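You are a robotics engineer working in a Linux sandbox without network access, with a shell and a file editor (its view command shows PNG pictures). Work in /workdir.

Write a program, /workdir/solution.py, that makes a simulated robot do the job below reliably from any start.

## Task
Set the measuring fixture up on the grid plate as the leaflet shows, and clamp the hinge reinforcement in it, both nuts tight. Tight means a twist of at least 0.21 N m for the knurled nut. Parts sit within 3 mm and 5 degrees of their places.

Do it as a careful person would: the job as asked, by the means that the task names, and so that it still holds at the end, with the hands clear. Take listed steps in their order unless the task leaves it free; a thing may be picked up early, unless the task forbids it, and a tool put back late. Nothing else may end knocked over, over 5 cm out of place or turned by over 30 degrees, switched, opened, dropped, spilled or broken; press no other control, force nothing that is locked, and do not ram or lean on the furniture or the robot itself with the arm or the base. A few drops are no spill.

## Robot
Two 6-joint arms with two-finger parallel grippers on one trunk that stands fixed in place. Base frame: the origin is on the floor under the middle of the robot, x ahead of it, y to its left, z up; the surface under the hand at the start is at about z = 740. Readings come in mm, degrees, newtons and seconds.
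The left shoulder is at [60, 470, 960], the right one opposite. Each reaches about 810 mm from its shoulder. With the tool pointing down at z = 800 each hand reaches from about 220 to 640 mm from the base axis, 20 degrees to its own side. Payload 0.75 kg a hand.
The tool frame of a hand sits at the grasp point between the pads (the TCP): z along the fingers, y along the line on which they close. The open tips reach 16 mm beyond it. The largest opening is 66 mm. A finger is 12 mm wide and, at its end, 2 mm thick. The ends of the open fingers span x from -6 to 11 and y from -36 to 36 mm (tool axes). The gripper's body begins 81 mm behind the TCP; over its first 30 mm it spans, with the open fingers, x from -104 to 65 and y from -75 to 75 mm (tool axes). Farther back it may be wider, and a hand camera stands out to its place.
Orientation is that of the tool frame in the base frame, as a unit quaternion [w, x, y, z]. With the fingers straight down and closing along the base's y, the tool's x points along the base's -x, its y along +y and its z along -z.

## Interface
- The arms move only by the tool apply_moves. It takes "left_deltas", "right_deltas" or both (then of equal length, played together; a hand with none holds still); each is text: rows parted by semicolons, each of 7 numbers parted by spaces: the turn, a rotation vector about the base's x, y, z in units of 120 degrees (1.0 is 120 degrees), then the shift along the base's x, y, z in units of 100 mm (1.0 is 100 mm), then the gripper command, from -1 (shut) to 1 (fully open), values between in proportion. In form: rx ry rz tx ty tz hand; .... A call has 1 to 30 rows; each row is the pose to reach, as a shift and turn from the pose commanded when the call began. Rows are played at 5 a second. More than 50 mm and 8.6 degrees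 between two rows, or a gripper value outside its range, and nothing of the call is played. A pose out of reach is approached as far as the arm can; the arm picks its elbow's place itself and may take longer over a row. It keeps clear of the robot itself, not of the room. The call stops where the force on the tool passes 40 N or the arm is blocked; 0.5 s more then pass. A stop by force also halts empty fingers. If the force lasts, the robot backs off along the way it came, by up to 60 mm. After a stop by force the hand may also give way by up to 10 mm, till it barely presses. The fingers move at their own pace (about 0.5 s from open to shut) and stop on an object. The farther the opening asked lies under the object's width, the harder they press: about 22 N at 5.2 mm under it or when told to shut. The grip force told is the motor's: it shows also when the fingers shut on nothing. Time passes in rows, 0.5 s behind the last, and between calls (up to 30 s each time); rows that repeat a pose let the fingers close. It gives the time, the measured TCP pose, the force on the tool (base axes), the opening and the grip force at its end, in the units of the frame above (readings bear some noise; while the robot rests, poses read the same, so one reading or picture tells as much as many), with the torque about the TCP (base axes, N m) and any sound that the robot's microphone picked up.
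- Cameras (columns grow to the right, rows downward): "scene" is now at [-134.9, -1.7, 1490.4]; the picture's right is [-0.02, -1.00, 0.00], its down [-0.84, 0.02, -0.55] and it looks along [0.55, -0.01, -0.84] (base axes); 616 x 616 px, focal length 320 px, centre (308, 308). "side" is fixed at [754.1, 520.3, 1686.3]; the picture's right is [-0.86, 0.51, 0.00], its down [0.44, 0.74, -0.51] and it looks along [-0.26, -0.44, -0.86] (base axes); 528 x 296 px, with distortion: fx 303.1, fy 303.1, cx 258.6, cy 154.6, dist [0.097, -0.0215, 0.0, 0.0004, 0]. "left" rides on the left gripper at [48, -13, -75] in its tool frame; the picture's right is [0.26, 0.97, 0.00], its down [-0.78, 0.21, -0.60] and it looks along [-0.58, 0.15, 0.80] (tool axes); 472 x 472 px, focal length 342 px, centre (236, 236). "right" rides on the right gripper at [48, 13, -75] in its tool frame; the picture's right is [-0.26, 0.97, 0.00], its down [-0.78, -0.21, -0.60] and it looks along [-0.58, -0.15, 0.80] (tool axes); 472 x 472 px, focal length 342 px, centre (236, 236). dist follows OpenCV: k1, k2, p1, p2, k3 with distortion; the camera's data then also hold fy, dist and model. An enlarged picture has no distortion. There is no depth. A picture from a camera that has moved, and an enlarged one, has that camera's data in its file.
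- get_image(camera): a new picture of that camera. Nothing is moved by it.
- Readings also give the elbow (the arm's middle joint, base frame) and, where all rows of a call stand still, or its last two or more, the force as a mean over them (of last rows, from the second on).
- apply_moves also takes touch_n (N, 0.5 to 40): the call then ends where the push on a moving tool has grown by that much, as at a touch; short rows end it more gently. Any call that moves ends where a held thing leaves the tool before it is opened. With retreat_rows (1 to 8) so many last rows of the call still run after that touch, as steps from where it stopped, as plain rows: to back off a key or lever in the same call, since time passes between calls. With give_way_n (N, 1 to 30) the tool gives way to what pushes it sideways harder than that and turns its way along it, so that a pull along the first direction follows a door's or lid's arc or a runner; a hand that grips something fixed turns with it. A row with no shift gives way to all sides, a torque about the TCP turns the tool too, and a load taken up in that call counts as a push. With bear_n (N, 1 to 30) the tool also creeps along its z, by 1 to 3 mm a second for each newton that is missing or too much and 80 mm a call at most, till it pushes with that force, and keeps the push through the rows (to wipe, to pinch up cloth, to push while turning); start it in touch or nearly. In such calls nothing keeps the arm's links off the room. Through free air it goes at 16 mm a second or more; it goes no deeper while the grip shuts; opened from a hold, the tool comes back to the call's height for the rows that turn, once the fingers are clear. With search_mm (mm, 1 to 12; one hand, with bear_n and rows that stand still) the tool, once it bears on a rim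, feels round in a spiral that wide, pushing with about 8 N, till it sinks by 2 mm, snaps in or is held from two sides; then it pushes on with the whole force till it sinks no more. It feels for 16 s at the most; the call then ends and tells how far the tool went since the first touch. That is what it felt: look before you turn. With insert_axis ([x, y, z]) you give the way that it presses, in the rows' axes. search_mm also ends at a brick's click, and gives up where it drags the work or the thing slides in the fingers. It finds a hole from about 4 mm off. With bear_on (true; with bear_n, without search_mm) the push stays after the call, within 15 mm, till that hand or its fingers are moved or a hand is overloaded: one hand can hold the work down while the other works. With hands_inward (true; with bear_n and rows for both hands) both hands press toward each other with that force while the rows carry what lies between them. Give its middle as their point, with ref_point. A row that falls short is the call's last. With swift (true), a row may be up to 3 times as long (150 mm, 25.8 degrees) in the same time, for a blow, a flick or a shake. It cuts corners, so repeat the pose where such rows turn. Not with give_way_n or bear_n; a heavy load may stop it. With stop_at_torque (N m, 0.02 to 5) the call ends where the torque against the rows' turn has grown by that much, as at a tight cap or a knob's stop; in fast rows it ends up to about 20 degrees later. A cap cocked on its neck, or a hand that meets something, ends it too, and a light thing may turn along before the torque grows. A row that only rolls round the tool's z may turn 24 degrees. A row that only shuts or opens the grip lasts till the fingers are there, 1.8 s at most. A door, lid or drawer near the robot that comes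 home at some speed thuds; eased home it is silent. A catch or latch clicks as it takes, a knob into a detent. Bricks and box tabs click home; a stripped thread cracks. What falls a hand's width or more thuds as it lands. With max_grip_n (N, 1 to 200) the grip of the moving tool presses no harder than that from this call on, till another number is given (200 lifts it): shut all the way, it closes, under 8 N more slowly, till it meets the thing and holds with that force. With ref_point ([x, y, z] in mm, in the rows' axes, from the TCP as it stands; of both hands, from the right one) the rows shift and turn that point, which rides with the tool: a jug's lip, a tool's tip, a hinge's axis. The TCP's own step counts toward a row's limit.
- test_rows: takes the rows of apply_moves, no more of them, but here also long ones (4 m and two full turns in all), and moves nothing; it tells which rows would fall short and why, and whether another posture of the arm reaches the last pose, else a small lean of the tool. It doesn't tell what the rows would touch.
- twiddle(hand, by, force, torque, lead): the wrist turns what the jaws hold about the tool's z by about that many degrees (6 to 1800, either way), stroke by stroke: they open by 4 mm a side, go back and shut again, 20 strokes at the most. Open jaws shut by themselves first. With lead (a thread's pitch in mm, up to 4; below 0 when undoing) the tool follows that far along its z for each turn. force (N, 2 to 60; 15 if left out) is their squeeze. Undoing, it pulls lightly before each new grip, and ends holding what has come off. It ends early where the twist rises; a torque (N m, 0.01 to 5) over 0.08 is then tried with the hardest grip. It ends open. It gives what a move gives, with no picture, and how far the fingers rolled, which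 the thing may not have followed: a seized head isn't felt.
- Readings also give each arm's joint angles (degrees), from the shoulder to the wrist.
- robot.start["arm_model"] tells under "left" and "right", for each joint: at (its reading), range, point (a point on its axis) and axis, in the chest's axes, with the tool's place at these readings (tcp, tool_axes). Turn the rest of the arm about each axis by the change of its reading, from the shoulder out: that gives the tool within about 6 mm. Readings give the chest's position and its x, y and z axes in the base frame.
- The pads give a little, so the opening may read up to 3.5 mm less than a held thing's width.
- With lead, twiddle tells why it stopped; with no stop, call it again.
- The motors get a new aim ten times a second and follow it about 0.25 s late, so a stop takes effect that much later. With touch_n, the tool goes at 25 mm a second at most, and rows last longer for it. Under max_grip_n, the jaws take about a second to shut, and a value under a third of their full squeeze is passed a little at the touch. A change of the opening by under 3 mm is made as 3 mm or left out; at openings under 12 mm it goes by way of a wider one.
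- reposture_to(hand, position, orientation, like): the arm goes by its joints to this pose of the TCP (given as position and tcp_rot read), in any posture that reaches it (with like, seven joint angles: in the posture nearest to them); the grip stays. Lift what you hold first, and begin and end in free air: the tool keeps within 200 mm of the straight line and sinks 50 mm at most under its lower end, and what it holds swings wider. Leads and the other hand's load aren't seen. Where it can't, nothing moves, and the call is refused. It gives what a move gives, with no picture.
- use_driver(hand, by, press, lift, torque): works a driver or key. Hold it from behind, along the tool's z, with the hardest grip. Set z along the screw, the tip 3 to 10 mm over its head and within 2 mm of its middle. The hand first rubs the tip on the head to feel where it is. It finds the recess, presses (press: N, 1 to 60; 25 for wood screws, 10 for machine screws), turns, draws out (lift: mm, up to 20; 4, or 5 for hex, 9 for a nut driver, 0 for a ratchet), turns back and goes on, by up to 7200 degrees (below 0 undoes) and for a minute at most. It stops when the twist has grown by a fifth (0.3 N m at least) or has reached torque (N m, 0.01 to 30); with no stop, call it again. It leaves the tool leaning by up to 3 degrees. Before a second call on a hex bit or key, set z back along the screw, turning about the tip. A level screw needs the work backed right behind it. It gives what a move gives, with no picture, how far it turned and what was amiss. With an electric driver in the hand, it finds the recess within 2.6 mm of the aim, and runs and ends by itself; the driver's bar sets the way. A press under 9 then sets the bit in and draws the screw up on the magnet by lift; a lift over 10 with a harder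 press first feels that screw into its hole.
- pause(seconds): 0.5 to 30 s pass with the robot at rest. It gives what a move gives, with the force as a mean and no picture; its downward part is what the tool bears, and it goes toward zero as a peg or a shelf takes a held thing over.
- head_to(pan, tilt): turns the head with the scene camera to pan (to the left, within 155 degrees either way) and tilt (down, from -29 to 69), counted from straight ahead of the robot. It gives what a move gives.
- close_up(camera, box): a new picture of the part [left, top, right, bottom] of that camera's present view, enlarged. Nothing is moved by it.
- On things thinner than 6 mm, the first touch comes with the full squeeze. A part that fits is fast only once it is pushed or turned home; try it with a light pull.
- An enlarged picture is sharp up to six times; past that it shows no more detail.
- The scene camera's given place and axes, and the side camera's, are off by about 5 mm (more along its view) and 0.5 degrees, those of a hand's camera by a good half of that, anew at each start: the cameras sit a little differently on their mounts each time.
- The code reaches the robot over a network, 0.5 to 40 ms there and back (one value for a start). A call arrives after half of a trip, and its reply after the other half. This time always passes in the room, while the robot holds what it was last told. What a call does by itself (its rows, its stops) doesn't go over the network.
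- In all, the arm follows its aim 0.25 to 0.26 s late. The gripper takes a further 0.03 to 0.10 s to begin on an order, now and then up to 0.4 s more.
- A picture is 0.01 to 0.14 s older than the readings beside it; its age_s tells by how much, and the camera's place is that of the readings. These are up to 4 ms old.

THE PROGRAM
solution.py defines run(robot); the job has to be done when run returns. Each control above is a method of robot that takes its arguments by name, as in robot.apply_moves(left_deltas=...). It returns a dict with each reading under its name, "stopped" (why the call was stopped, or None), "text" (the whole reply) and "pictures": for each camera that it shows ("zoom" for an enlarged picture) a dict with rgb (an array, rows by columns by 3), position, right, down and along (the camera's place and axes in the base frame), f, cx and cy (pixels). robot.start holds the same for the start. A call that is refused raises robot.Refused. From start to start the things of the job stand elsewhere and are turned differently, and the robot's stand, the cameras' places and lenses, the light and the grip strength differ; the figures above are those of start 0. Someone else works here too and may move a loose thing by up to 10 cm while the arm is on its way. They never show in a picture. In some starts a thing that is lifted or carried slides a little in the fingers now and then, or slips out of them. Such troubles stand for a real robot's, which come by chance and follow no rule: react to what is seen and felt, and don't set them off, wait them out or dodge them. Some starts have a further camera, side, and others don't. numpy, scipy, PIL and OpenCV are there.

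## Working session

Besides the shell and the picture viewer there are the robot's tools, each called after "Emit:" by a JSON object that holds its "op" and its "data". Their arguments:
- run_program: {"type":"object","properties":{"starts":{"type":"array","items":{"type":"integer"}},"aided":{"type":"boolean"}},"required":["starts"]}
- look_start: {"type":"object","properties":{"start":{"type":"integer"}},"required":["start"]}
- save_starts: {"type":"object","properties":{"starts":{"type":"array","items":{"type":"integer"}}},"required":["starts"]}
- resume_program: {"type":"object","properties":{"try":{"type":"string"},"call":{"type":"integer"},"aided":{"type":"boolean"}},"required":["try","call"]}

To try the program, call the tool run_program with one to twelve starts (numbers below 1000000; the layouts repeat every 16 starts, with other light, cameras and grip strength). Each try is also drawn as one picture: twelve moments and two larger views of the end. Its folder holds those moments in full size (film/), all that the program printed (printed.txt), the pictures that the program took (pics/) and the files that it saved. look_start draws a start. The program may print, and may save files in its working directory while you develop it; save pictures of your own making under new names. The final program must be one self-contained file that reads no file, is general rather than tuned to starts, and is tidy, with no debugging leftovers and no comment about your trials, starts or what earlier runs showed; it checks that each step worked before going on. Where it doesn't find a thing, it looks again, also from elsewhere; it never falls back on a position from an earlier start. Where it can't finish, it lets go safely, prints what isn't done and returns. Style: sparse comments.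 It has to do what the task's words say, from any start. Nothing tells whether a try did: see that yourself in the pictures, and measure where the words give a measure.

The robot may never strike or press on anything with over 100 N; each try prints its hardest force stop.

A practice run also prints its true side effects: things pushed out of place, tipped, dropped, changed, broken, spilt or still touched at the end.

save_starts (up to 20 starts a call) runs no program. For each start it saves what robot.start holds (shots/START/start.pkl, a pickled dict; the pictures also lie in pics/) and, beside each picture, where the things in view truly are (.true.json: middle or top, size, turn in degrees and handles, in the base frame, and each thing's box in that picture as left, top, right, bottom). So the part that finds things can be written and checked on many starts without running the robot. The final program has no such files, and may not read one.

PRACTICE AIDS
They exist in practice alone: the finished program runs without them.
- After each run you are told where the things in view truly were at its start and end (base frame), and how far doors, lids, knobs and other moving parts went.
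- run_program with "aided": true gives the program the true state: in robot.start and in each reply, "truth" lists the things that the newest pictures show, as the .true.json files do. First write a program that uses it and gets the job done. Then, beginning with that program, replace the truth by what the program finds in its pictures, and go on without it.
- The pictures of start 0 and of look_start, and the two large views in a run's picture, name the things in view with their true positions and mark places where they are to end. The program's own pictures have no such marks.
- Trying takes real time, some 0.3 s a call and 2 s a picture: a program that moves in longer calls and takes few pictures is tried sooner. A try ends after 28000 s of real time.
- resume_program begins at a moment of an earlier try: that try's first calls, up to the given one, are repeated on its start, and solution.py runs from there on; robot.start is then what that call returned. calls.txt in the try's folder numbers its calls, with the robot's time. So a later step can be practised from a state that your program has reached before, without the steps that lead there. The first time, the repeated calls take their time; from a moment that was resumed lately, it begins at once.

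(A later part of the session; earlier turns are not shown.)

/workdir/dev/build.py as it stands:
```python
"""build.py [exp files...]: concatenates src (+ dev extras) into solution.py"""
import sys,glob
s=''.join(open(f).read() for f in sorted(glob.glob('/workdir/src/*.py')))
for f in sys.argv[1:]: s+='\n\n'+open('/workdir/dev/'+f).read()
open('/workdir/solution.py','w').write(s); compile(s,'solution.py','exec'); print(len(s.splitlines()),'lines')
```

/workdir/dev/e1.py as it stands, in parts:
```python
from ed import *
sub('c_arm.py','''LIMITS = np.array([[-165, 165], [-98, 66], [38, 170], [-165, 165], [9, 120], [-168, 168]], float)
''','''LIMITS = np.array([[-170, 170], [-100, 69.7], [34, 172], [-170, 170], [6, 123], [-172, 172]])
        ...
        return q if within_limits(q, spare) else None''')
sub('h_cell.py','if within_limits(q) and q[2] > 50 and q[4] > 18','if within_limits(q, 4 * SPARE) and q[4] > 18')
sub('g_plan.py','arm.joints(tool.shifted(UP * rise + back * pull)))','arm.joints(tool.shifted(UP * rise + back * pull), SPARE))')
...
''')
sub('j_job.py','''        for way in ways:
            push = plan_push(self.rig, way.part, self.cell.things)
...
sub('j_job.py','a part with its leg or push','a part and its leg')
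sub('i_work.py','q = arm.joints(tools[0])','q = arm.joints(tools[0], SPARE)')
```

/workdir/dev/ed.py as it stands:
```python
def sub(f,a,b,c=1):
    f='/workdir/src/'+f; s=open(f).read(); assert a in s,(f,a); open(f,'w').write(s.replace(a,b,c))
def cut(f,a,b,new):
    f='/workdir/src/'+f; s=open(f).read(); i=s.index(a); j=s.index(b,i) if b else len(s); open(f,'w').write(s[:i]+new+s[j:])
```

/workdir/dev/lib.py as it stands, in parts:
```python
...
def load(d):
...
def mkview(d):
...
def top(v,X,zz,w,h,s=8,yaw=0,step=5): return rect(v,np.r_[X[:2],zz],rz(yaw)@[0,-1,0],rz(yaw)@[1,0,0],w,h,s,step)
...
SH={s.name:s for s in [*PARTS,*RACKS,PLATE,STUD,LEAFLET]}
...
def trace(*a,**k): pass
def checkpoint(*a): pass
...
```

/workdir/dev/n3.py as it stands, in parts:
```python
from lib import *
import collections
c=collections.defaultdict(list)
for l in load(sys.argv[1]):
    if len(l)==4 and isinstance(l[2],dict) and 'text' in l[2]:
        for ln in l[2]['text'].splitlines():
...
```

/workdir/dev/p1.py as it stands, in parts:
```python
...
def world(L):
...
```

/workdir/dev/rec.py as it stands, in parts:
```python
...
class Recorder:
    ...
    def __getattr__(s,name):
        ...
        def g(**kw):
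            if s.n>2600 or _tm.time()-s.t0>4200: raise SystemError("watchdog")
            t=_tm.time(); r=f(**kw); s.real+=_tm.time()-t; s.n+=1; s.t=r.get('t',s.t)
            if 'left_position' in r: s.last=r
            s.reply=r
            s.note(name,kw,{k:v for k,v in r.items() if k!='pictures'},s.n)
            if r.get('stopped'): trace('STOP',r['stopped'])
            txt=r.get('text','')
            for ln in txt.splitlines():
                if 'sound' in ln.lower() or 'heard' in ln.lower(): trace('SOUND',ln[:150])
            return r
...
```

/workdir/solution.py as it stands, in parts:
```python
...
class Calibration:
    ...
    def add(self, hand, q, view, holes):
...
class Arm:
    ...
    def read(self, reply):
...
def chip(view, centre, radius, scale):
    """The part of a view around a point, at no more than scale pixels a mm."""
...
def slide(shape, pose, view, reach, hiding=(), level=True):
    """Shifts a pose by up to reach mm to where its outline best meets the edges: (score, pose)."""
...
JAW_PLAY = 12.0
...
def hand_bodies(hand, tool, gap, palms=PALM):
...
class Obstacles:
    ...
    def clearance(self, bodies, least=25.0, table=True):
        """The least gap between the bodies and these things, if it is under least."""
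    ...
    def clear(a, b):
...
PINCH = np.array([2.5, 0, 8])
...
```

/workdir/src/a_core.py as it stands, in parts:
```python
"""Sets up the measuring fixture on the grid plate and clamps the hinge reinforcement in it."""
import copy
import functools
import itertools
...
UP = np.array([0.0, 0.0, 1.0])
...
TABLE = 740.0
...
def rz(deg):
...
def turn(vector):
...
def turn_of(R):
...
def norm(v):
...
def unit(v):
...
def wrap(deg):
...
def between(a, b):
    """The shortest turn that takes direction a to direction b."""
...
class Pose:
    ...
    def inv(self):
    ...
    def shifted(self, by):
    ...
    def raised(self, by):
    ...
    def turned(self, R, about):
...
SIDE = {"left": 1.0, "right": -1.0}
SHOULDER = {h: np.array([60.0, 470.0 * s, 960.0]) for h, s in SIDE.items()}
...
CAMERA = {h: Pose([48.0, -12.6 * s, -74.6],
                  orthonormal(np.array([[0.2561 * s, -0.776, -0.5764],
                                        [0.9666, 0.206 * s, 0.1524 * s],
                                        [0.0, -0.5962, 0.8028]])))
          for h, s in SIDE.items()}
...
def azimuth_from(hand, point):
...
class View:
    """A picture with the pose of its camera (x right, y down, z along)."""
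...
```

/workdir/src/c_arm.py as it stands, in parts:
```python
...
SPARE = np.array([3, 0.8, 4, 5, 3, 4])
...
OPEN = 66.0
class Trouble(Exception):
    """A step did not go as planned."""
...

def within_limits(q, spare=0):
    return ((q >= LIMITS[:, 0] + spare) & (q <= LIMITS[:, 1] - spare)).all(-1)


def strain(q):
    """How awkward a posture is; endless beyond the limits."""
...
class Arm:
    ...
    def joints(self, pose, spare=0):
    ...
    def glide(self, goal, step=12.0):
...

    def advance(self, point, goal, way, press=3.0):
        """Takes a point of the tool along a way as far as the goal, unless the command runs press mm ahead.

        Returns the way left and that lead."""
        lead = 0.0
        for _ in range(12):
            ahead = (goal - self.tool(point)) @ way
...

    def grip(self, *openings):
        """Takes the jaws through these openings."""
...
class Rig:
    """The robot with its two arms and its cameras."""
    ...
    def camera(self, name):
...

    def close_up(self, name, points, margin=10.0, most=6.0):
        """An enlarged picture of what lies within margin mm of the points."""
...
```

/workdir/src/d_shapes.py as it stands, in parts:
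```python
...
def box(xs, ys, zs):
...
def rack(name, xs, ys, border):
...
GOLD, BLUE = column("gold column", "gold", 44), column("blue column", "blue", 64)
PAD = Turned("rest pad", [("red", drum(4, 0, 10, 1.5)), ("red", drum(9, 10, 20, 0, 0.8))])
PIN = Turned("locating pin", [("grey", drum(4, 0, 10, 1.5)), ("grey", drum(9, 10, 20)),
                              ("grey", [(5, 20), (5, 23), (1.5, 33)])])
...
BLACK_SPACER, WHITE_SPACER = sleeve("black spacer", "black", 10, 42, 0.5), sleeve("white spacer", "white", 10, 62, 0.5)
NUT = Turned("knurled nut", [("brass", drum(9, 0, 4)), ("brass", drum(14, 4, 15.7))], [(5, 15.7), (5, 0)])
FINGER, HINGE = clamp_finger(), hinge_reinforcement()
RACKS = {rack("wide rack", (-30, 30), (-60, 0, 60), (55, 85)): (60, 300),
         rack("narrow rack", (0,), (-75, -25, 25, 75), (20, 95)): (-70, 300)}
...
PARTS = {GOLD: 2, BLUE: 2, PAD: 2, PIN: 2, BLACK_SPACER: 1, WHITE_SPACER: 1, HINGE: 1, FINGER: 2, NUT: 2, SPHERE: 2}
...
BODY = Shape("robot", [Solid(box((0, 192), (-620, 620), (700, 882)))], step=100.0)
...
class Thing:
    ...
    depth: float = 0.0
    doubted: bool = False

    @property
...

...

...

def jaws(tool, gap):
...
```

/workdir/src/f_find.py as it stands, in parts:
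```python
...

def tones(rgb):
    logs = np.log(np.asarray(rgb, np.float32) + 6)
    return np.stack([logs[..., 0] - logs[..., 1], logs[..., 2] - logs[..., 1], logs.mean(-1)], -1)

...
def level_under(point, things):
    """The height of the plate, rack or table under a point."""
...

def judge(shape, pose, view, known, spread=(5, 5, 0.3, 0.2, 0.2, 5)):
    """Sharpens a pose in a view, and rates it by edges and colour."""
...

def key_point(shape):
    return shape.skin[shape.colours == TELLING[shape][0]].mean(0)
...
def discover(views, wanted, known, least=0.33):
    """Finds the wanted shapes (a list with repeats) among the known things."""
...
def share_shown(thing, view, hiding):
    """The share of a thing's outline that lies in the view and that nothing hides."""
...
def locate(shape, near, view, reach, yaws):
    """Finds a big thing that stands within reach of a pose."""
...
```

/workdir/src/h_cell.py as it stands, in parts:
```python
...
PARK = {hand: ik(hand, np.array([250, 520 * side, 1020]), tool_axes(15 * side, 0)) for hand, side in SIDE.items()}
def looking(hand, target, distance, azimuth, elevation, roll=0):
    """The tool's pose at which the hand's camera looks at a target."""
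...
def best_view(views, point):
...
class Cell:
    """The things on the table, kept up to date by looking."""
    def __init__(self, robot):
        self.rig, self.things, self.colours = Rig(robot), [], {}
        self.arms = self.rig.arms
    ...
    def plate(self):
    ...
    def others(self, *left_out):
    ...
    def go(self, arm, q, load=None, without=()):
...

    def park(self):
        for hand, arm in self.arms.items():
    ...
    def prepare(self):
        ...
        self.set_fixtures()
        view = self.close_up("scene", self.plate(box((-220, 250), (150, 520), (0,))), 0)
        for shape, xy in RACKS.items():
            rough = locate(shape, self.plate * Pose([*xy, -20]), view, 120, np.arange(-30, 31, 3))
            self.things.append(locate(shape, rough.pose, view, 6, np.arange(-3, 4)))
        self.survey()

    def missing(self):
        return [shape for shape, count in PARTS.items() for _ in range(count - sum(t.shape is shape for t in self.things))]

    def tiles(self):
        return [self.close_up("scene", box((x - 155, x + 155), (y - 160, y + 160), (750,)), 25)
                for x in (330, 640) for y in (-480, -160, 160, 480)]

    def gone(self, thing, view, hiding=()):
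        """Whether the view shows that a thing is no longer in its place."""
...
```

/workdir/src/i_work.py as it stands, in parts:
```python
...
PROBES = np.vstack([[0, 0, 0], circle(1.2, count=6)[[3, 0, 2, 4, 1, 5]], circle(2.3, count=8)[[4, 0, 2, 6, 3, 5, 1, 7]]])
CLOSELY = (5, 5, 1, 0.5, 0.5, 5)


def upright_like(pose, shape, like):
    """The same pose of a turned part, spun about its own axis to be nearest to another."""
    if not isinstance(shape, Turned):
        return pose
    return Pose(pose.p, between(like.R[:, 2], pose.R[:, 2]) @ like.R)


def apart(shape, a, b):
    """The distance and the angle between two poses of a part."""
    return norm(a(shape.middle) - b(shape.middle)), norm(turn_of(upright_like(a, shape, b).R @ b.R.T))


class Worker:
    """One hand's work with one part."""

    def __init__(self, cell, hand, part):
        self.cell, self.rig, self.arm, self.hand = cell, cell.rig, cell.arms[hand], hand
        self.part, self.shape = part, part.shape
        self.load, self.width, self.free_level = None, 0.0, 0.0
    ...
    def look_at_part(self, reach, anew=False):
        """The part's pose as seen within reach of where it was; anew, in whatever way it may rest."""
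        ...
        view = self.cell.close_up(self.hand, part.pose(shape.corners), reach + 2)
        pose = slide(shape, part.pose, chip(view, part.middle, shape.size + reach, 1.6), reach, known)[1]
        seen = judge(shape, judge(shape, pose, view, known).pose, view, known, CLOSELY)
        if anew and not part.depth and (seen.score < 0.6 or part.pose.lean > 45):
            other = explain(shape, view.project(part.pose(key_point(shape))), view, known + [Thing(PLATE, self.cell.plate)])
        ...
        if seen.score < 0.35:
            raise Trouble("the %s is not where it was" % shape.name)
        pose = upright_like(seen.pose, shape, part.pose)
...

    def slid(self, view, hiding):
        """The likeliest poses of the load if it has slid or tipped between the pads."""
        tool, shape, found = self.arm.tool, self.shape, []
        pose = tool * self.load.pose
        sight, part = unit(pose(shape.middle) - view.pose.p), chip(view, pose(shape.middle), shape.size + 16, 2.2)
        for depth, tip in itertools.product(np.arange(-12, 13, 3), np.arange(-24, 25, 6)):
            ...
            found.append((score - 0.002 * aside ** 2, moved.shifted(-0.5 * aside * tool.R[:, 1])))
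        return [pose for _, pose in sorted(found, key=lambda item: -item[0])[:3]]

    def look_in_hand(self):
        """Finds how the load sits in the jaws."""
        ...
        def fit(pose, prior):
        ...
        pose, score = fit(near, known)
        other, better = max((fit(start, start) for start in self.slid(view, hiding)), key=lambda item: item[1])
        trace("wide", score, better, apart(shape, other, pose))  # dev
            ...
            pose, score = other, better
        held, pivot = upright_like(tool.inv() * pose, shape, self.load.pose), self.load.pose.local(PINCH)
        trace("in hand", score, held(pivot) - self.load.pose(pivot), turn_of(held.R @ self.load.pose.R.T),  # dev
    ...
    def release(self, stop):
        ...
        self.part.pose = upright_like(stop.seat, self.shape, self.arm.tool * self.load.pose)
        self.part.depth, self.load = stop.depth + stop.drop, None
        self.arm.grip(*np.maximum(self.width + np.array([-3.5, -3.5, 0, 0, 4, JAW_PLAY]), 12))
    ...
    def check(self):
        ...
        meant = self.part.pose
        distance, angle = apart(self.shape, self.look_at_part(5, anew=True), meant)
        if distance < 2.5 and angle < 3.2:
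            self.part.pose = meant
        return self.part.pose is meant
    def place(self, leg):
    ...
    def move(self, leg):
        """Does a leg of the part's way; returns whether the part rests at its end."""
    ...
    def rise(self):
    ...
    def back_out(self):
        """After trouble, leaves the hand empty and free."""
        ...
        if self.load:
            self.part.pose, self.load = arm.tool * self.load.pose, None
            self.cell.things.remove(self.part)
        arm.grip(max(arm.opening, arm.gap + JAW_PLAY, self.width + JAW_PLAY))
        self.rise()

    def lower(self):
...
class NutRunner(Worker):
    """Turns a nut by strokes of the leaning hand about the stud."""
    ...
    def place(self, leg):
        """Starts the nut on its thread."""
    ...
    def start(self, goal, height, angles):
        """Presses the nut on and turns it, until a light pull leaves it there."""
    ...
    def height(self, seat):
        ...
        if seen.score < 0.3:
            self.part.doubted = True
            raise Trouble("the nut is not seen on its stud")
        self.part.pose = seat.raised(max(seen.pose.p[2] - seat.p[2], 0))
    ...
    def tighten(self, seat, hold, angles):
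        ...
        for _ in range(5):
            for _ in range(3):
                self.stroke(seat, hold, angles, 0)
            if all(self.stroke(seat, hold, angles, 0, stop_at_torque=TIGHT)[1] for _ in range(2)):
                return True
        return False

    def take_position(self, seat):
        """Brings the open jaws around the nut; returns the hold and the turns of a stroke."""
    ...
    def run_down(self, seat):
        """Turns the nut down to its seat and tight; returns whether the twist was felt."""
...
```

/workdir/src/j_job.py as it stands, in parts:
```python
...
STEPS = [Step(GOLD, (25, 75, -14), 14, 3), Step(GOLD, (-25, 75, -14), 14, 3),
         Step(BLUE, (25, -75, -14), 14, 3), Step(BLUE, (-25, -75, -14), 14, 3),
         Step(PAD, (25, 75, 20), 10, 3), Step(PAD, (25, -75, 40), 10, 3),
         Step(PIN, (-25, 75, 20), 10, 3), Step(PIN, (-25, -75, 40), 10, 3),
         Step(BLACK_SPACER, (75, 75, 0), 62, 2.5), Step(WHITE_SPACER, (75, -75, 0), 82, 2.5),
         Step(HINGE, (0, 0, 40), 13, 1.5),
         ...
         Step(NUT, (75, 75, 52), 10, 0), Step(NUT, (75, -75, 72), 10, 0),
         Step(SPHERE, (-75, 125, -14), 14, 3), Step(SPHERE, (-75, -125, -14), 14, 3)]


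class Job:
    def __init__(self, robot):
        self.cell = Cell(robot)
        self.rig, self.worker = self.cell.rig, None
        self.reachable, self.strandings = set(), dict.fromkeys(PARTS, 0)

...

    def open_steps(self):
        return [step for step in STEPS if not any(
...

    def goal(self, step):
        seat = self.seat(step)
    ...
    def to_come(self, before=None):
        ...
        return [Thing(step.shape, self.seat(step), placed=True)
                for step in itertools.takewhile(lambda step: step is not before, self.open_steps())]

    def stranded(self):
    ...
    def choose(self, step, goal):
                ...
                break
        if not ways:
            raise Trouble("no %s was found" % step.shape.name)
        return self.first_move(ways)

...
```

```bash
cd /workdir/dev; cat > e2.py <<'E'
from ed import *
sub('a_core.py','import copy\n','import collections\nimport contextlib\nimport copy\n')
sub('d_shapes.py','    doubted: bool = False\n','    vouched: bool = False\n')
sub('c_arm.py','''def within_limits''','''class Absent(Trouble):
    """A part is not seen in its place."""


def within_limits''')
sub('i_work.py','raise Trouble("the %s is not where it was"','raise Absent("the %s is not where it was"')
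sub('i_work.py','''            self.part.doubted = True
            raise Trouble("the nut is not seen''','''            raise Absent("the nut is not seen''')
sub('i_work.py','self.part.depth, self.load = stop.depth + stop.drop, None','self.part.depth, self.part.vouched, self.load = stop.depth + stop.drop, False, None')
sub('i_work.py','''            self.part.pose, self.load = arm.tool * self.load.pose, None
            self.cell.things.remove(self.part)
        arm.grip(max(arm.opening, arm.gap + JAW_PLAY, self.width + JAW_PLAY))
        self.rise()
''','''            self.cell.forget(self.part)
            self.load = None
        arm.grip(max(arm.opening, arm.gap + JAW_PLAY, self.width + JAW_PLAY))
        with contextlib.suppress(Trouble):
            self.rise()
''')
cut('i_work.py','def upright_like','class Worker','')
sub('i_work.py','CLOSELY = (5, 5, 1, 0.5, 0.5, 5)\n','')
sub('f_find.py','def judge(','''def upright_like(pose, shape, like):
    """The same pose of a turned part, spun about its own axis to be nearest to another."""
    if not isinstance(shape, Turned):
        return pose
    return Pose(pose.p, between(like.R[:, 2], pose.R[:, 2]) @ like.R)


def apart(shape, a, b):
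    """The distance and the angle between two poses of a part."""
    return norm(a(shape.middle) - b(shape.middle)), norm(turn_of(upright_like(a, shape, b).R @ b.R.T))


def agree(shape, a, b):
    distance, angle = apart(shape, a, b)
    return distance < 2.5 and angle < 3.2


def judge(''')
sub('f_find.py','def key_point(','''def find_near(thing, view, known, reach):
    """The thing as a close view shows it, within reach of where it was."""
    pose = slide(thing.shape, thing.pose, chip(view, thing.middle, thing.shape.size + reach, 1.6), reach, known)[1]
    return judge(thing.shape, judge(thing.shape, pose, view, known).pose, view, known, CLOSELY)


def key_point(''')
sub('f_find.py','''

def tones(rgb)''','''CLOSELY = (5, 5, 1, 0.5, 0.5, 5)


def tones(rgb)''')
sub('i_work.py','''        pose = slide(shape, part.pose, chip(view, part.middle, shape.size + reach, 1.6), reach, known)[1]
        seen = judge(shape, judge(shape, pose, view, known).pose, view, known, CLOSELY)
''','''        seen = find_near(part, view, known, reach)
''')
sub('i_work.py','''        distance, angle = apart(self.shape, self.look_at_part(5, anew=True), meant)
        if distance < 2.5 and angle < 3.2:
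''','''        if agree(self.shape, self.look_at_part(5, anew=True), meant):
''')
sub('h_cell.py','self.rig, self.things, self.colours = Rig(robot), [], {}','self.rig, self.things, self.ghosts, self.colours = Rig(robot), [], [], {}')
cut('h_cell.py','    def park(self)','    def close_up','''    def park(self, but=None):
        for hand, arm in self.arms.items():
            if hand != but and abs(arm.q - PARK[hand]).max() > 4:
                try:
                    self.go(arm, PARK[hand])
                except Trouble:
                    arm.glide(arm.tool.shifted(UP * 40 + 15 * unit((SHOULDER[hand] - arm.tool.p) * [1, 1, 0])))
                    self.go(arm, PARK[hand])

''')
cut('h_cell.py','''        view = self.close_up("scene", self.plate(box((-220, 250)''','    def missing','''        for shape, xy in RACKS.items():
            self.things.append(Thing(shape, self.plate * Pose([*xy, -20])))
            self.find_rack(self.things[-1], 30)
        self.survey()

    def find_rack(self, rack, swing):
        view = self.close_up("scene", rack.pose(rack.shape.corners), 130)
        rough = locate(rack.shape, rack.pose, view, 120, np.arange(-swing, swing + 1, 3))
        rack.pose = locate(rack.shape, rough.pose, view, 6, np.arange(-3, 4)).pose

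''')
cut('h_cell.py','    def gone(self',None,'''    def gone(self, thing, views):
        """Whether the views show that a thing is no longer in its place."""
        known, view = self.others(thing), best_view(views, thing.middle)
        if thing.vouched or share_shown(thing, view, [other for other in known if other.distance(thing.middle) < 400]) < 0.5:
            return False
        seen = judge(thing.shape, thing.pose, view, known)
        return seen.score < 0.22 or norm(seen.middle - thing.middle) > 9

    def forget(self, thing):
        self.things = self.others(thing)

    def survey(self):
        """Looks over the whole table from the head, and finds what is missing or has moved."""
        views = self.tiles()
        for thing in [thing for thing in self.things if thing.shape in (*PARTS, *RACKS) and self.gone(thing, views)]:
            trace("gone", thing.shape.name, thing.middle)  # dev
            if thing.shape in RACKS:
                self.find_rack(thing, 45)
            elif thing.placed:
                self.doubt(thing)
            else:
                self.forget(thing)
        found = discover(views, self.missing(), self.things)
        ghosts = [thing for thing in found if any(norm(thing.middle - ghost) < 4 for ghost in self.ghosts)]
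        if ghosts:
            found = discover(views, self.missing(), self.things + ghosts)
        trace("found", len(found), len(ghosts), [(t.shape.name, t.middle, round(t.pose.lean)) for t in found if len(found) < 5])  # dev
        self.things += found

    def refresh(self):
        """Parks the arms and makes sure that all is where it is believed to be."""
        self.park()
        views = [self.close_up("scene", box((260, 800), (y - 230, y + 230), (750,)), 0) for y in (-400, 0, 400)]
        if self.missing() or any(self.gone(thing, views) for thing in self.things if thing.shape in (*PARTS, *RACKS)):
            self.survey()

    def face(self, thing, distances=(170, 230, 300)):
        """Takes a hand's camera to where it sees a thing best; returns the hand, and what else it sees."""
        obstacles, options = Obstacles(self.things), []
        near = [other for other in self.others(thing) if other.distance(thing.middle) < 300]
        for hand, distance, swing, elevation in itertools.product(SIDE, distances, (-50, -25, 0, 25, 50), (30, 45, 60, 75, 90)):
            tool = looking(hand, thing.middle, distance, azimuth_from(hand, thing.middle) + swing, elevation)
            q, lens = self.arms[hand].joints(tool, SPARE), copy.copy(self.rig.lenses[hand])
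            if q is not None and obstacles.clearance(hand_bodies(hand, tool, OPEN), 30) > 25:
                lens.pose = tool * CAMERA[hand]
                shown = share_shown(thing, lens, near + jaws(tool, OPEN) + [Thing(BODY, Pose())])
                options.append((shown - 0.02 * strain(q) - distance / 1500 - abs(elevation - 55) / 300, hand, q))
        if not options:
            raise Trouble("no hand gets a view of the %s" % thing.shape.name)
        _, hand, q = max(options, key=lambda option: option[0])
        arm = self.arms[hand]
        self.park(but=hand)
        arm.opening = OPEN
        self.go(arm, q)
        return hand, self.others(thing) + jaws(arm.tool, arm.gap)

    def inspect(self, thing, guesses=()):
        """The thing as a hand's camera sees it, near its pose or near one of the guesses; None if it is not there."""
        hand, known = self.face(thing)
        view = self.close_up(hand, np.vstack([pose(thing.shape.corners) for pose in (thing.pose, *guesses)]), 8)
        seen = max((find_near(Thing(thing.shape, pose), view, known, 3) for pose in (thing.pose, *guesses)),
                   key=lambda guess: guess.score)
        trace("inspect", thing.shape.name, seen.middle - thing.middle, wrap(seen.pose.yaw - thing.pose.yaw), seen.score, view=view, things=[seen])  # dev
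        return seen if seen.score > 0.35 else None

    def doubt(self, thing):
        """Forgets a part that was not seen, unless it is in the fixture and a close look shows it there."""
        thing.vouched = thing.placed and self.inspect(thing, [thing.pose.raised(rise) for rise in (-6, -3, 3)]) is not None
        if not thing.vouched:
            self.forget(thing)
            self.ghosts.append(thing.middle)

    def search(self):
        """Looks for the missing parts all over the table with the hands' cameras."""
        spots = box((260, 480, 720), (-520, -260, 0, 260, 520), (TABLE,))
        for spot in sorted(spots, key=lambda spot: norm(spot - (self.ghosts or [self.plate.p])[-1])):
            if not self.missing():
                break
            with contextlib.suppress(Trouble):
                hand, known = self.face(Thing(NUT, Pose([*spot[:2], level_under(spot, self.things)])), (300, 360))
                view = self.close_up(hand, spot, 1000)
                for rough in discover([view], self.missing(), known, 0.25):
                    seen = find_near(rough, self.close_up(hand, rough.pose(rough.shape.corners), 10), known, 5)
                    trace("searched", seen.shape.name, seen.middle, rough.score, seen.score, view=view, things=[seen])  # dev
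                    if seen.score > 0.45:
                        self.things.append(Thing(seen.shape, rough.pose, depth=seen.depth, vouched=True))
''')
sub('j_job.py','''class Job:
    def __init__(self, robot):
        self.cell = Cell(robot)
        self.rig, self.worker = self.cell.rig, None
''','''PATIENCE = 20


class Job:
    def __init__(self, robot):
        self.cell = Cell(robot)
        self.rig, self.worker, self.trouble, self.lost = self.cell.rig, None, None, []
        self.tightened, self.reviewed = {}, set()
''')
sub('j_job.py','''-125, -14), 14, 3)]


PAT''','''-125, -14), 14, 3)]
PAT''')
cut('j_job.py','    def open_steps','    def goal','''    def part_at(self, step):
        """The part that has been set in a step's place, if any."""
        return next((thing for thing in self.cell.things if thing.placed and thing.shape is step.shape
                     and norm((thing.pose.p - self.seat(step).p)[:2]) < 5), None)

    def open_steps(self):
        return [step for step in STEPS if not self.part_at(step) or (step.shape is NUT and step not in self.tightened)]

''')
sub('j_job.py','''lambda step: step is not before, self.open_steps())]''','''lambda step: step is not before, self.open_steps())
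                if not self.part_at(step)]''')
cut('j_job.py','    def advance',None,'''    def accept(self, step, part):
        part.placed = True
        if step.shape is not NUT:
            part.pose, part.depth = self.seat(step), step.depth

    def set_part(self, step):
        """Does the next move toward having the step's part in its place."""
        for part in self.cell.things:
            if part.loose and part.shape is step.shape and agree(step.shape, part.pose, self.seat(step)):
                return self.accept(step, part)
        goal = self.goal(step)
        part, leg = self.choose(step, goal)
        self.reachable.discard(part)
        self.worker = (NutRunner if leg.stop is goal and step.shape is NUT else Worker)(self.cell, leg.hand, part)
        if self.worker.move(leg) and leg.stop is goal:
            self.accept(step, part)

    def clamp(self, step):
        """Tightens a nut, once a look has shown its finger to lie true."""
        finger = self.part_at(STEPS[STEPS.index(step) - 2])
        if finger not in self.reviewed:
            self.reviewed.add(finger)
            seen = self.cell.inspect(finger, [finger.pose * Pose(R=rz(yaw)) for yaw in range(-40, 41, 10) if yaw])
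            if seen and apart(FINGER, seen.pose, finger.pose)[1] > 3.2:
                finger.pose, finger.placed = Pose(finger.pose.p, rz(seen.pose.yaw)), False
                return
        self.worker = NutRunner(self.cell, "left", self.part_at(step))
        self.tightened[step] = self.worker.run_down(self.seat(step))

    def look_at_seat(self, step):
        """A part that has left the hand may have come down in its place."""
        seat = self.seat(step)
        guesses = [seat.raised(rise) * Pose(R=rz(yaw)) for rise in np.arange(0, min(step.depth, 20) + 1, 5)
                   for yaw in (range(-180, 180, 15) if step.shape is FINGER and not rise else (0,))]
        seen = self.cell.inspect(Thing(step.shape, seat), guesses)
        if seen and seen.score > 0.45 and norm((seen.pose.p - seat.p)[:2]) < 3:
            seen.pose, seen.depth = upright_like(seen.pose, step.shape, seat), step.depth
            seen.placed, seen.vouched = step.shape is NUT, True
            self.cell.things.append(seen)

    def take_stock(self):
        """Backs out of the last trouble, and brings the picture of the table up to date."""
        cell, worker, trouble, steps = self.cell, self.worker, self.trouble, self.open_steps()
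        self.worker = self.trouble = None
        if isinstance(trouble, Surprise):
            return
        if worker and trouble:
            worker.arm.setbacks.append(worker.arm.tool)
            worker.back_out()
            if isinstance(trouble, Absent):
                cell.doubt(worker.part)
            if worker.shape in cell.missing() and worker.shape is steps[0].shape and not self.part_at(steps[0]):
                self.look_at_seat(steps[0])
        cell.refresh()
        if cell.missing() and cell.missing() != self.lost:
            cell.search()
        self.lost = cell.missing()

    def work(self):
        tries = collections.Counter()
        while tries[len(self.open_steps())] < PATIENCE:
            tries[len(self.open_steps())] += 1
            try:
                self.take_stock()
                checkpoint(self)  # dev
                if not (steps := self.open_steps()):
                    return
                (self.clamp if self.part_at(steps[0]) else self.set_part)(steps[0])
            except Trouble as trouble:
                trace("TROUBLE", str(trouble))  # dev
                self.trouble = trouble

    def leave(self):
        """Lets go of everything, and takes the hands clear."""
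        with contextlib.suppress(Trouble):
            if self.worker:
                self.worker.back_out()
            self.cell.park()

    def report(self):
        steps = self.open_steps()
        for step in steps:
            side = "left " if step.place[1] > 0 else "right " if step.place[1] < 0 else ""
            print("Not done: the %s%s is not %s." % (side, step.shape.name, "tight" if self.part_at(step) else "in its place"))
        if steps and self.trouble:
            print("The last trouble: %s." % self.trouble)
        if not all(self.tightened.values()):
            print("A nut is down and was turned with the whole grip, but its twist was not felt.")
        if not steps:
            print("The fixture is set up and the hinge reinforcement is clamped.")


def run(robot):
    robot = Recorder(robot)  # dev
    job = Job(robot)
    try:
        job.cell.prepare()
        job.work()
    except Trouble as trouble:
        job.trouble = trouble
    job.leave()
    job.report()
''')
sub('j_job.py','''        if not ways:
            raise Trouble("no %s was found"''','''        if not ways:
            self.lost = []
            raise Trouble("no %s was found"''')
E
python3 e2.py; cd ..; python3 dev/build.py rec.py; python3 -m pyflakes solution.py 2>&1 | head; sed -i 's/s.n>2600 or _tm.time()-s.t0>4200/s.n>3600 or _tm.time()-s.t0>5400/' dev/rec.py; python3 dev/build.py rec.py; cat dev/lib.py | head -40
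```

```text
2542 lines
python3.13: No module named pyflakes
2542 lines
import glob,os,pickle,sys
_here=os.path.dirname(os.path.abspath(__file__))
exec(compile(''.join(open(f).read() for f in sorted(glob.glob(_here+'/../src/*.py'))),'all_src','exec'))
np.set_printoptions(precision=2, suppress=True, linewidth=200)
def save(name,rgb): cv2.imwrite('/workdir/tmp/'+name,np.ascontiguousarray(rgb[...,::-1]))
def grid(ims,cols):
    h=max(i.shape[0] for i in ims);w=max(i.shape[1] for i in ims)
    M=np.zeros((((len(ims)+cols-1)//cols)*h,cols*w,3),np.uint8)
    for k,i in enumerate(ims): M[k//cols*h:k//cols*h+i.shape[0],k%cols*w:k%cols*w+i.shape[1]]=i
    return M
def load(d):
    f=open(('/workdir/runs/' if '/' not in d else '')+d+'/log.pkl','rb'); L=[]
    while True:
        try: L.append(_Un(f).load())
        except (EOFError,pickle.UnpicklingError): return L
def mkview(d):
    v=View.__new__(View); v.__dict__.update(d); return v
class _Un(pickle.Unpickler):
    def persistent_load(s,i): return Pose(i[1],np.array(i[2]))
def rect(v,o,ex,ey,w,h,s=8,step=5,gam=.7):
    xs=np.arange(w[0]*s,w[1]*s)/s; ys=np.arange(h[1]*s,h[0]*s,-1)/s
    P=o+xs[None,:,None]*ex+ys[:,None,None]*ey
    im=sample(v.rgb,v.project(P)); im=(255*(im/255.)**gam).astype(np.uint8).copy()
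    for x in range(int(np.ceil(w[0]/step))*step,int(w[1]),step):
        c=int((x-w[0])*s); im[::4,c]=(255,255,0); cv2.putText(im,str(x),(c+1,im.shape[0]-3),0,.33,(255,0,0),1)
    for y in range(int(np.ceil(h[0]/step))*step,int(h[1]),step):
        r=min(int((h[1]-y)*s),im.shape[0]-1); im[r,::4]=(255,255,0); cv2.putText(im,str(y),(0,r-2),0,.33,(255,0,0),1)
    return im
def side(v,X,w,h,s=8,step=5):
    d=np.r_[X[:2]-v.pose.p[:2],0]; d/=norm(d); return rect(v,np.r_[X[:2],0],np.cross(d,UP),UP,w,h,s,step)
def top(v,X,zz,w,h,s=8,yaw=0,step=5): return rect(v,np.r_[X[:2],zz],rz(yaw)@[0,-1,0],rz(yaw)@[1,0,0],w,h,s,step)
def survey_data(d):
    """calibration, scene views by name, hand views of parts, truth"""
    d=glob.glob('/workdir/runs/00[67]_start%s'%d)[0]
    vals,pp,pR,sp,sR=pickle.load(open('/workdir/tmp/cal9.pkl','rb'))[d]
    cal=Calibration(Pose(pp,pR)); cal.values=vals; S={}; H=[]; T=None
    for l in load(d):
        if l[0]!='view': continue
        v=mkview(l[2])
        if isinstance(l[1],str):
```

```bash
cd /workdir/dev; cat > lint.py <<'E'
import ast,builtins,sys,symtable,re
src=open('/workdir/solution.py').read(); top=symtable.symtable(src,'s','exec')
defined={s.get_name() for s in top.get_symbols() if s.is_assigned() or s.is_imported() or s.is_namespace()}|set(dir(builtins))
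def walk(t):
    for s in t.get_symbols():
        if s.is_global() and s.is_referenced() and s.get_name() not in defined: print('undefined',s.get_name(),'in',t.get_name())
        if t.get_type()=='function' and s.is_local() and not s.is_referenced() and not s.is_parameter() and s.get_name()[0]!='_' and not any(s.get_name() in [x.get_name() for x in c.get_symbols()] for c in t.get_children()): print('unused local',s.get_name(),'in',t.get_name())
    for c in t.get_children(): walk(c)
walk(top)
tree=ast.parse(src)
for n in ast.walk(tree):
    if isinstance(n,(ast.FunctionDef,ast.ClassDef)) and not n.name.startswith('_') and n.name!='run' and len(re.findall(r'\b'+n.name+r'\b',src))<2: print('unused',n.name)
for n in defined-set(dir(builtins)):
    if len(re.findall(r'\b'+n+r'\b',src))<2 and n!='run': print('unused',n)
attrs={n.attr for n in ast.walk(tree) if isinstance(n,ast.Attribute) and isinstance(n.value,ast.Name) and n.value.id in('self','arm','cell','worker') and isinstance(n.ctx,ast.Load)}
have={n.attr for n in ast.walk(tree) if isinstance(n,ast.Attribute) and isinstance(n.ctx,ast.Store)}|{n.name for n in ast.walk(tree) if isinstance(n,ast.FunctionDef)}|{n.target.id for n in ast.walk(tree) if isinstance(n,ast.AnnAssign)}
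print('unknown attrs',attrs-have)
E
python3 lint.py; cat v8.py; grep -n "in hand\|sticks\|grasp" ../runs/022_start0/trace.txt | sed -n 1,40p | cut -c1-120 | tail -12
```

```text
unused local at in pose_information
unused local pair in hinge_reinforcement
unused local top in hinge_reinforcement
unused local smooth in chip
unused local shows in colour_match
unused local tone in colour_match
unused local back in detours
unused local skin in holds_of
unused local palms in approach
unused local barred in best_at
unused local tools in search
unused local pivot in starts_of
unused local ways in table_stops
unused local needed in hole_stops
unused local room in first_move
unused restore
unused reducer_override
unused persistent_load
unused restore
unused _tb
unknown attrs {'PRIOR'}
from lib import *
def traced(run,n):
    for l in load(run):
        if l[0]=='view' and l[1].split()[0]==str(n):
            d=dict(l[2]); d['rgb']=cv2.imdecode(d.pop('jpg'),1); return mkview(d),[Thing(SH[s],p) for s,p in l[3]]
if __name__=='__main__':
  for run in ('017_start12','017_start13','017_start7','017_start0'):
    for l in load(run):
        if l[0]=='view' and 'hover' in l[1] and float(l[1].split()[-1])<.5:
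            v,(t,)=traced(run,l[1].split()[0]); part=chip(v,t.middle,t.shape.size+6,5); p,s,_=refine(t.shape,t.pose,[part],(5,5,1,.5,.5,5))
            print(run[9:],l[1].split()[0],t.shape.name,'lean%d edge %.2f col %.2f bore %.2f'%(t.pose.lean,s,colour_match(t.shape,p,part),bores_show(t.shape,p,part)))
29:117 168s in hand 0.83 [-0.03 -0.05 0.1] [0.03 1.2 -0.02]
42:145 202s grasp [9.2 0.3 19.4] 20.90 22.20
43:148 204s in hand 0.85 [2.0 0.08 -0.9] [0.1 -0.5 -0.06]
44:150 207s in hand 0.80 [-0.1 0.1 0.2] [0.2 0.3 -0.08]
56:178 240s grasp [3.6 -0.2 5.7] 20.90 22.40
57:181 243s in hand 0.82 [1.9 -0.1 -0.9] [0.02 -0.01 -0.01]
58:183 245s in hand 0.84 [0.00 -0.02 0.01] [-0.04 0.05 0.02]
63:193 254s in hand 0.84 [0.01 -0.00 -0.03] [-0.2 -0.09 0.08]
75:219 285s grasp [17.1 -0.2 19.9] 20.90 21.50
76:222 287s in hand 0.38 [0.2 -0.1 1.3] [-0.8 -1.1 0.9]
77:224 293s in hand 0.39 [0.2 0.1 -0.9] [-0.04 0.1 0.05]
81:232 301s TROUBLE the blue column sticks
```

```bash
cd /workdir/dev; cat > h1.py <<'E'
from v8 import *
import lib,time,types
rng=np.random.default_rng(1); out=[]; lib.trace=lambda *a,**k:out.append(a)
W={GOLD:22,BLUE:22,PAD:18,PIN:18,NUT:28,FINGER:22,HINGE:24,BLACK_SPACER:20,WHITE_SPACER:20}
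for run in sys.argv[1:]:
  hand=None; k=0
  for l in load(run):
    if l[0] in('close_up','get_image') and l[1]['camera'] in SIDE: hand=l[1]['camera']
    if l[0] in('apply_moves',): rep=l[2]
    if l[0]=='view' and 'in hand' in l[1]:
        k+=1
        if k%3 and float(l[1].split()[4])>.5: continue
        d=dict(l[2]); d['rgb']=cv2.imdecode(d.pop('jpg'),1); v=mkview(d); t=[Thing(SH[s],p) for s,p in l[3]][0]
        tool=v.pose*CAMERA[hand].inv(); w=Worker.__new__(Worker); gap=rep[hand+'_finger_gap']
        w.arm=types.SimpleNamespace(tool=tool,gap=gap); w.shape=t.shape; w.width=W[t.shape]; w.hand=hand; w.part=t
        w.cell=types.SimpleNamespace(close_up=lambda *a:v,others=lambda *a:[])
        res=[]
        for trial in range(3):
            p=t.pose if trial==0 else t.pose.turned(turn(tool.R[:,1]*rng.uniform(-14,14)),tool(PINCH)).shifted(UP*rng.uniform(2,10)+tool.R[:,0]*rng.uniform(-3,3))
            w.load=Thing(t.shape,tool.inv()*p); t0=time.time()
            try: w.look_in_hand(); res.append('%.2f/%.2f d%.1f a%.1f'%(out[-2][1],out[-2][2],*apart(t.shape,tool*w.load.pose,t.pose)))
            except Trouble: res.append('%.2f/%.2f LOST'%(out[-2][1],out[-2][2]))
        print(run[9:],l[1].split()[0],t.shape.name[:8],' | '.join(res),'%.1fs'%(time.time()-t0),flush=True)
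E
export OMP_NUM_THREADS=1; (python3 h1.py 022_start0 022_start13 > /tmp/h1a &  python3 h1.py 022_start7 > /tmp/h1b; wait); cat /tmp/h1a /tmp/h1b
```

```text
0 108 gold col 0.84/0.84 d0.0 a0.1 | 0.09/0.84 d0.0 a0.0 | 0.25/0.85 d0.0 a0.1 0.4s
0 148 blue col 0.83/0.83 d0.1 a0.1 | 0.32/0.83 d0.2 a0.2 | 0.25/0.83 d0.1 a0.1 0.4s
0 183 blue col 0.78/0.78 d0.0 a0.1 | 0.34/0.78 d0.1 a0.1 | 0.78/0.78 d0.0 a0.1 0.4s
0 222 blue col 0.39/0.70 d6.6 a0.6 | 0.31/0.66 d6.7 a2.6 | 0.31/0.63 d8.5 a1.5 0.4s
0 224 blue col 0.38/0.85 d7.2 a0.9 | 0.28/0.73 d7.1 a2.1 | 0.35/0.85 d7.2 a0.9 0.4s
13 110 gold col 0.82/0.82 d0.0 a0.0 | 0.82/0.82 d0.1 a0.1 | 0.33/0.81 d0.1 a0.1 0.3s
13 146 blue col 0.79/0.79 d0.0 a0.1 | 0.42/0.79 d0.0 a0.2 | 0.34/0.79 d0.0 a0.2 0.4s
13 168 blue col 0.84/0.84 d0.0 a0.0 | 0.84/0.84 d0.0 a0.1 | 0.84/0.84 d0.0 a0.1 0.4s
13 203 blue col 0.81/0.81 d0.0 a0.1 | 0.35/0.79 d0.3 a0.7 | 0.31/0.80 d0.3 a0.3 0.4s
13 261 rest pad 0.83/0.81 d0.0 a0.0 | 0.82/0.83 d0.2 a0.1 | 0.36/0.83 d0.2 a0.1 0.3s
13 290 locating 0.70/0.70 d0.1 a0.1 | 0.69/0.70 d0.6 a0.5 | 0.16/0.69 d0.1 a0.1 0.4s
13 358 black sp 0.81/0.81 d0.1 a0.4 | 0.41/0.81 d0.1 a0.4 | 0.27/0.72 d0.1 a1.0 0.3s
13 398 white sp 0.92/0.92 d0.0 a0.0 | 0.61/0.71 d0.9 a3.7 | 0.48/0.71 d0.9 a3.8 0.4s
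13 435 hinge re 0.46/0.66 d2.9 a1.3 | 0.12/0.65 d3.0 a1.4 | 0.12/0.60 d0.8 a0.9 0.6s
13 487 clamp fi 0.85/0.85 d0.0 a0.4 | 0.73/0.85 d0.0 a0.4 | 0.56/0.85 d0.0 a0.4 0.3s
13 515 clamp fi 0.90/0.90 d0.0 a0.1 | 0.61/0.90 d0.0 a0.1 | 0.35/0.90 d0.0 a0.1 0.3s
13 581 clamp fi 0.94/0.94 d0.0 a0.1 | 0.09/0.20 LOST | 0.60/0.22 d6.4 a6.6 0.3s
13 613 knurled  0.76/0.76 d0.1 a0.1 | 0.31/0.60 d1.7 a2.2 | 0.24/0.61 d1.9 a2.4 0.3s
13 652 knurled  0.71/0.72 d0.8 a1.0 | 0.27/0.70 d1.1 a1.1 | 0.35/0.72 d1.1 a1.1 0.3s
7 105 gold col 0.83/0.83 d0.0 a0.1 | 0.08/0.83 d0.1 a0.1 | 0.23/0.83 d0.0 a0.1 0.4s
7 135 blue col 0.74/0.74 d0.1 a0.1 | 0.30/0.75 d0.1 a0.1 | 0.28/0.74 d0.1 a0.1 0.4s
7 157 blue col 0.82/0.82 d0.1 a0.3 | 0.20/0.51 d2.9 a6.8 | 0.82/0.82 d0.1 a0.3 0.4s
7 196 blue col 0.75/0.78 d0.2 a0.4 | 0.66/0.74 d1.2 a0.3 | 0.72/0.79 d0.3 a1.5 0.5s
7 254 rest pad 0.86/0.86 d0.1 a0.1 | 0.27/0.87 d0.0 a0.0 | 0.86/0.86 d0.2 a0.1 0.3s
7 289 rest pad 0.91/0.91 d0.1 a0.1 | 0.91/0.90 d0.2 a0.1 | 0.61/0.90 d0.0 a0.1 0.3s
7 351 locating 0.71/0.72 d0.1 a0.0 | 0.36/0.53 d8.6 a3.4 | 0.36/0.71 d0.2 a0.1 0.3s
7 381 black sp 0.80/0.73 d0.3 a0.4 | 0.65/0.73 d0.4 a3.1 | 0.75/0.75 d0.3 a1.4 0.3s
7 443 hinge re 0.61/0.61 d1.5 a0.8 | 0.11/0.61 d0.4 a0.2 | 0.16/0.00 LOST 0.5s
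7 485 clamp fi 0.85/0.85 d0.1 a0.7 | 0.79/0.86 d0.4 a1.8 | 0.38/0.85 d0.6 a1.4 0.4s
7 536 clamp fi 0.89/0.89 d0.0 a0.6 | 0.89/0.90 d0.1 a0.7 | 0.53/0.89 d0.1 a0.6 0.3s
7 571 knurled  0.63/0.63 d0.9 a0.3 | 0.38/0.62 d0.1 a0.2 | 0.23/0.62 d0.1 a0.1 0.3s
```

```bash
cd /workdir/dev; cat > e3.py <<'E'
from ed import *
sub('i_work.py','def slid(self, view, hiding):','def slid(self, pose, view, hiding):')
sub('i_work.py','''        pose = tool * self.load.pose
        sight,''','''        sight,''')
sub('i_work.py','key=lambda item: -item[0])[:3]]','key=lambda item: -item[0])[:4]]')
cut('i_work.py','        other, better = max(','        held, pivot =','''        for _ in range(3):
            other, better = max((fit(start, start) for start in self.slid(pose, view, hiding)), key=lambda item: item[1])
            if better < score + 0.06:
                break
            trace("wide", score, better, apart(shape, other, pose))  # dev
            pose, score = other, better
''')
E
python3 e3.py; cd ..; python3 dev/build.py rec.py; cd dev; cat > f3.py <<'E'
from p1 import *
import lib,types
job=world(0); cell=job.cell; cell.ghosts=[]
st=pickle.load(open('/workdir/shots/0/start.pkl','rb')); cell.rig.lenses={n:View(p) for n,p in st['pictures'].items()}
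cell.park=lambda but=None:None
def go(arm,q): arm.q=q
cell.go=go
for spot in box((260, 480, 720), (-520, -260, 0, 260, 520), (TABLE,)):
    t=time.time()
    try: h,k=cell.face(Thing(NUT, Pose([*spot[:2], level_under(spot, cell.things)])), (300, 360)); c=cell.rig.camera(h); print(spot[:2],h,c.p.round(),'%.1f'%(time.time()-t),end=' | ')
    except Trouble as e: print(spot,e)
E
python3 f3.py
```

```text
2543 lines
all_src:767: RuntimeWarning: divide by zero encountered in scalar divide
Traceback (most recent call last):
  File "/workdir/dev/f3.py", line 10, in <module>
    try: h,k=cell.face(Thing(NUT, Pose([*spot[:2], level_under(spot, cell.things)])), (300, 360)); c=cell.rig.camera(h); print(spot[:2],h,c.p.round(),'%.1f'%(time.time()-t),end=' | ')
                                                                                                     ^^^^^^^^^^^^^^^
AttributeError: 'FakeRig' object has no attribute 'camera'
```

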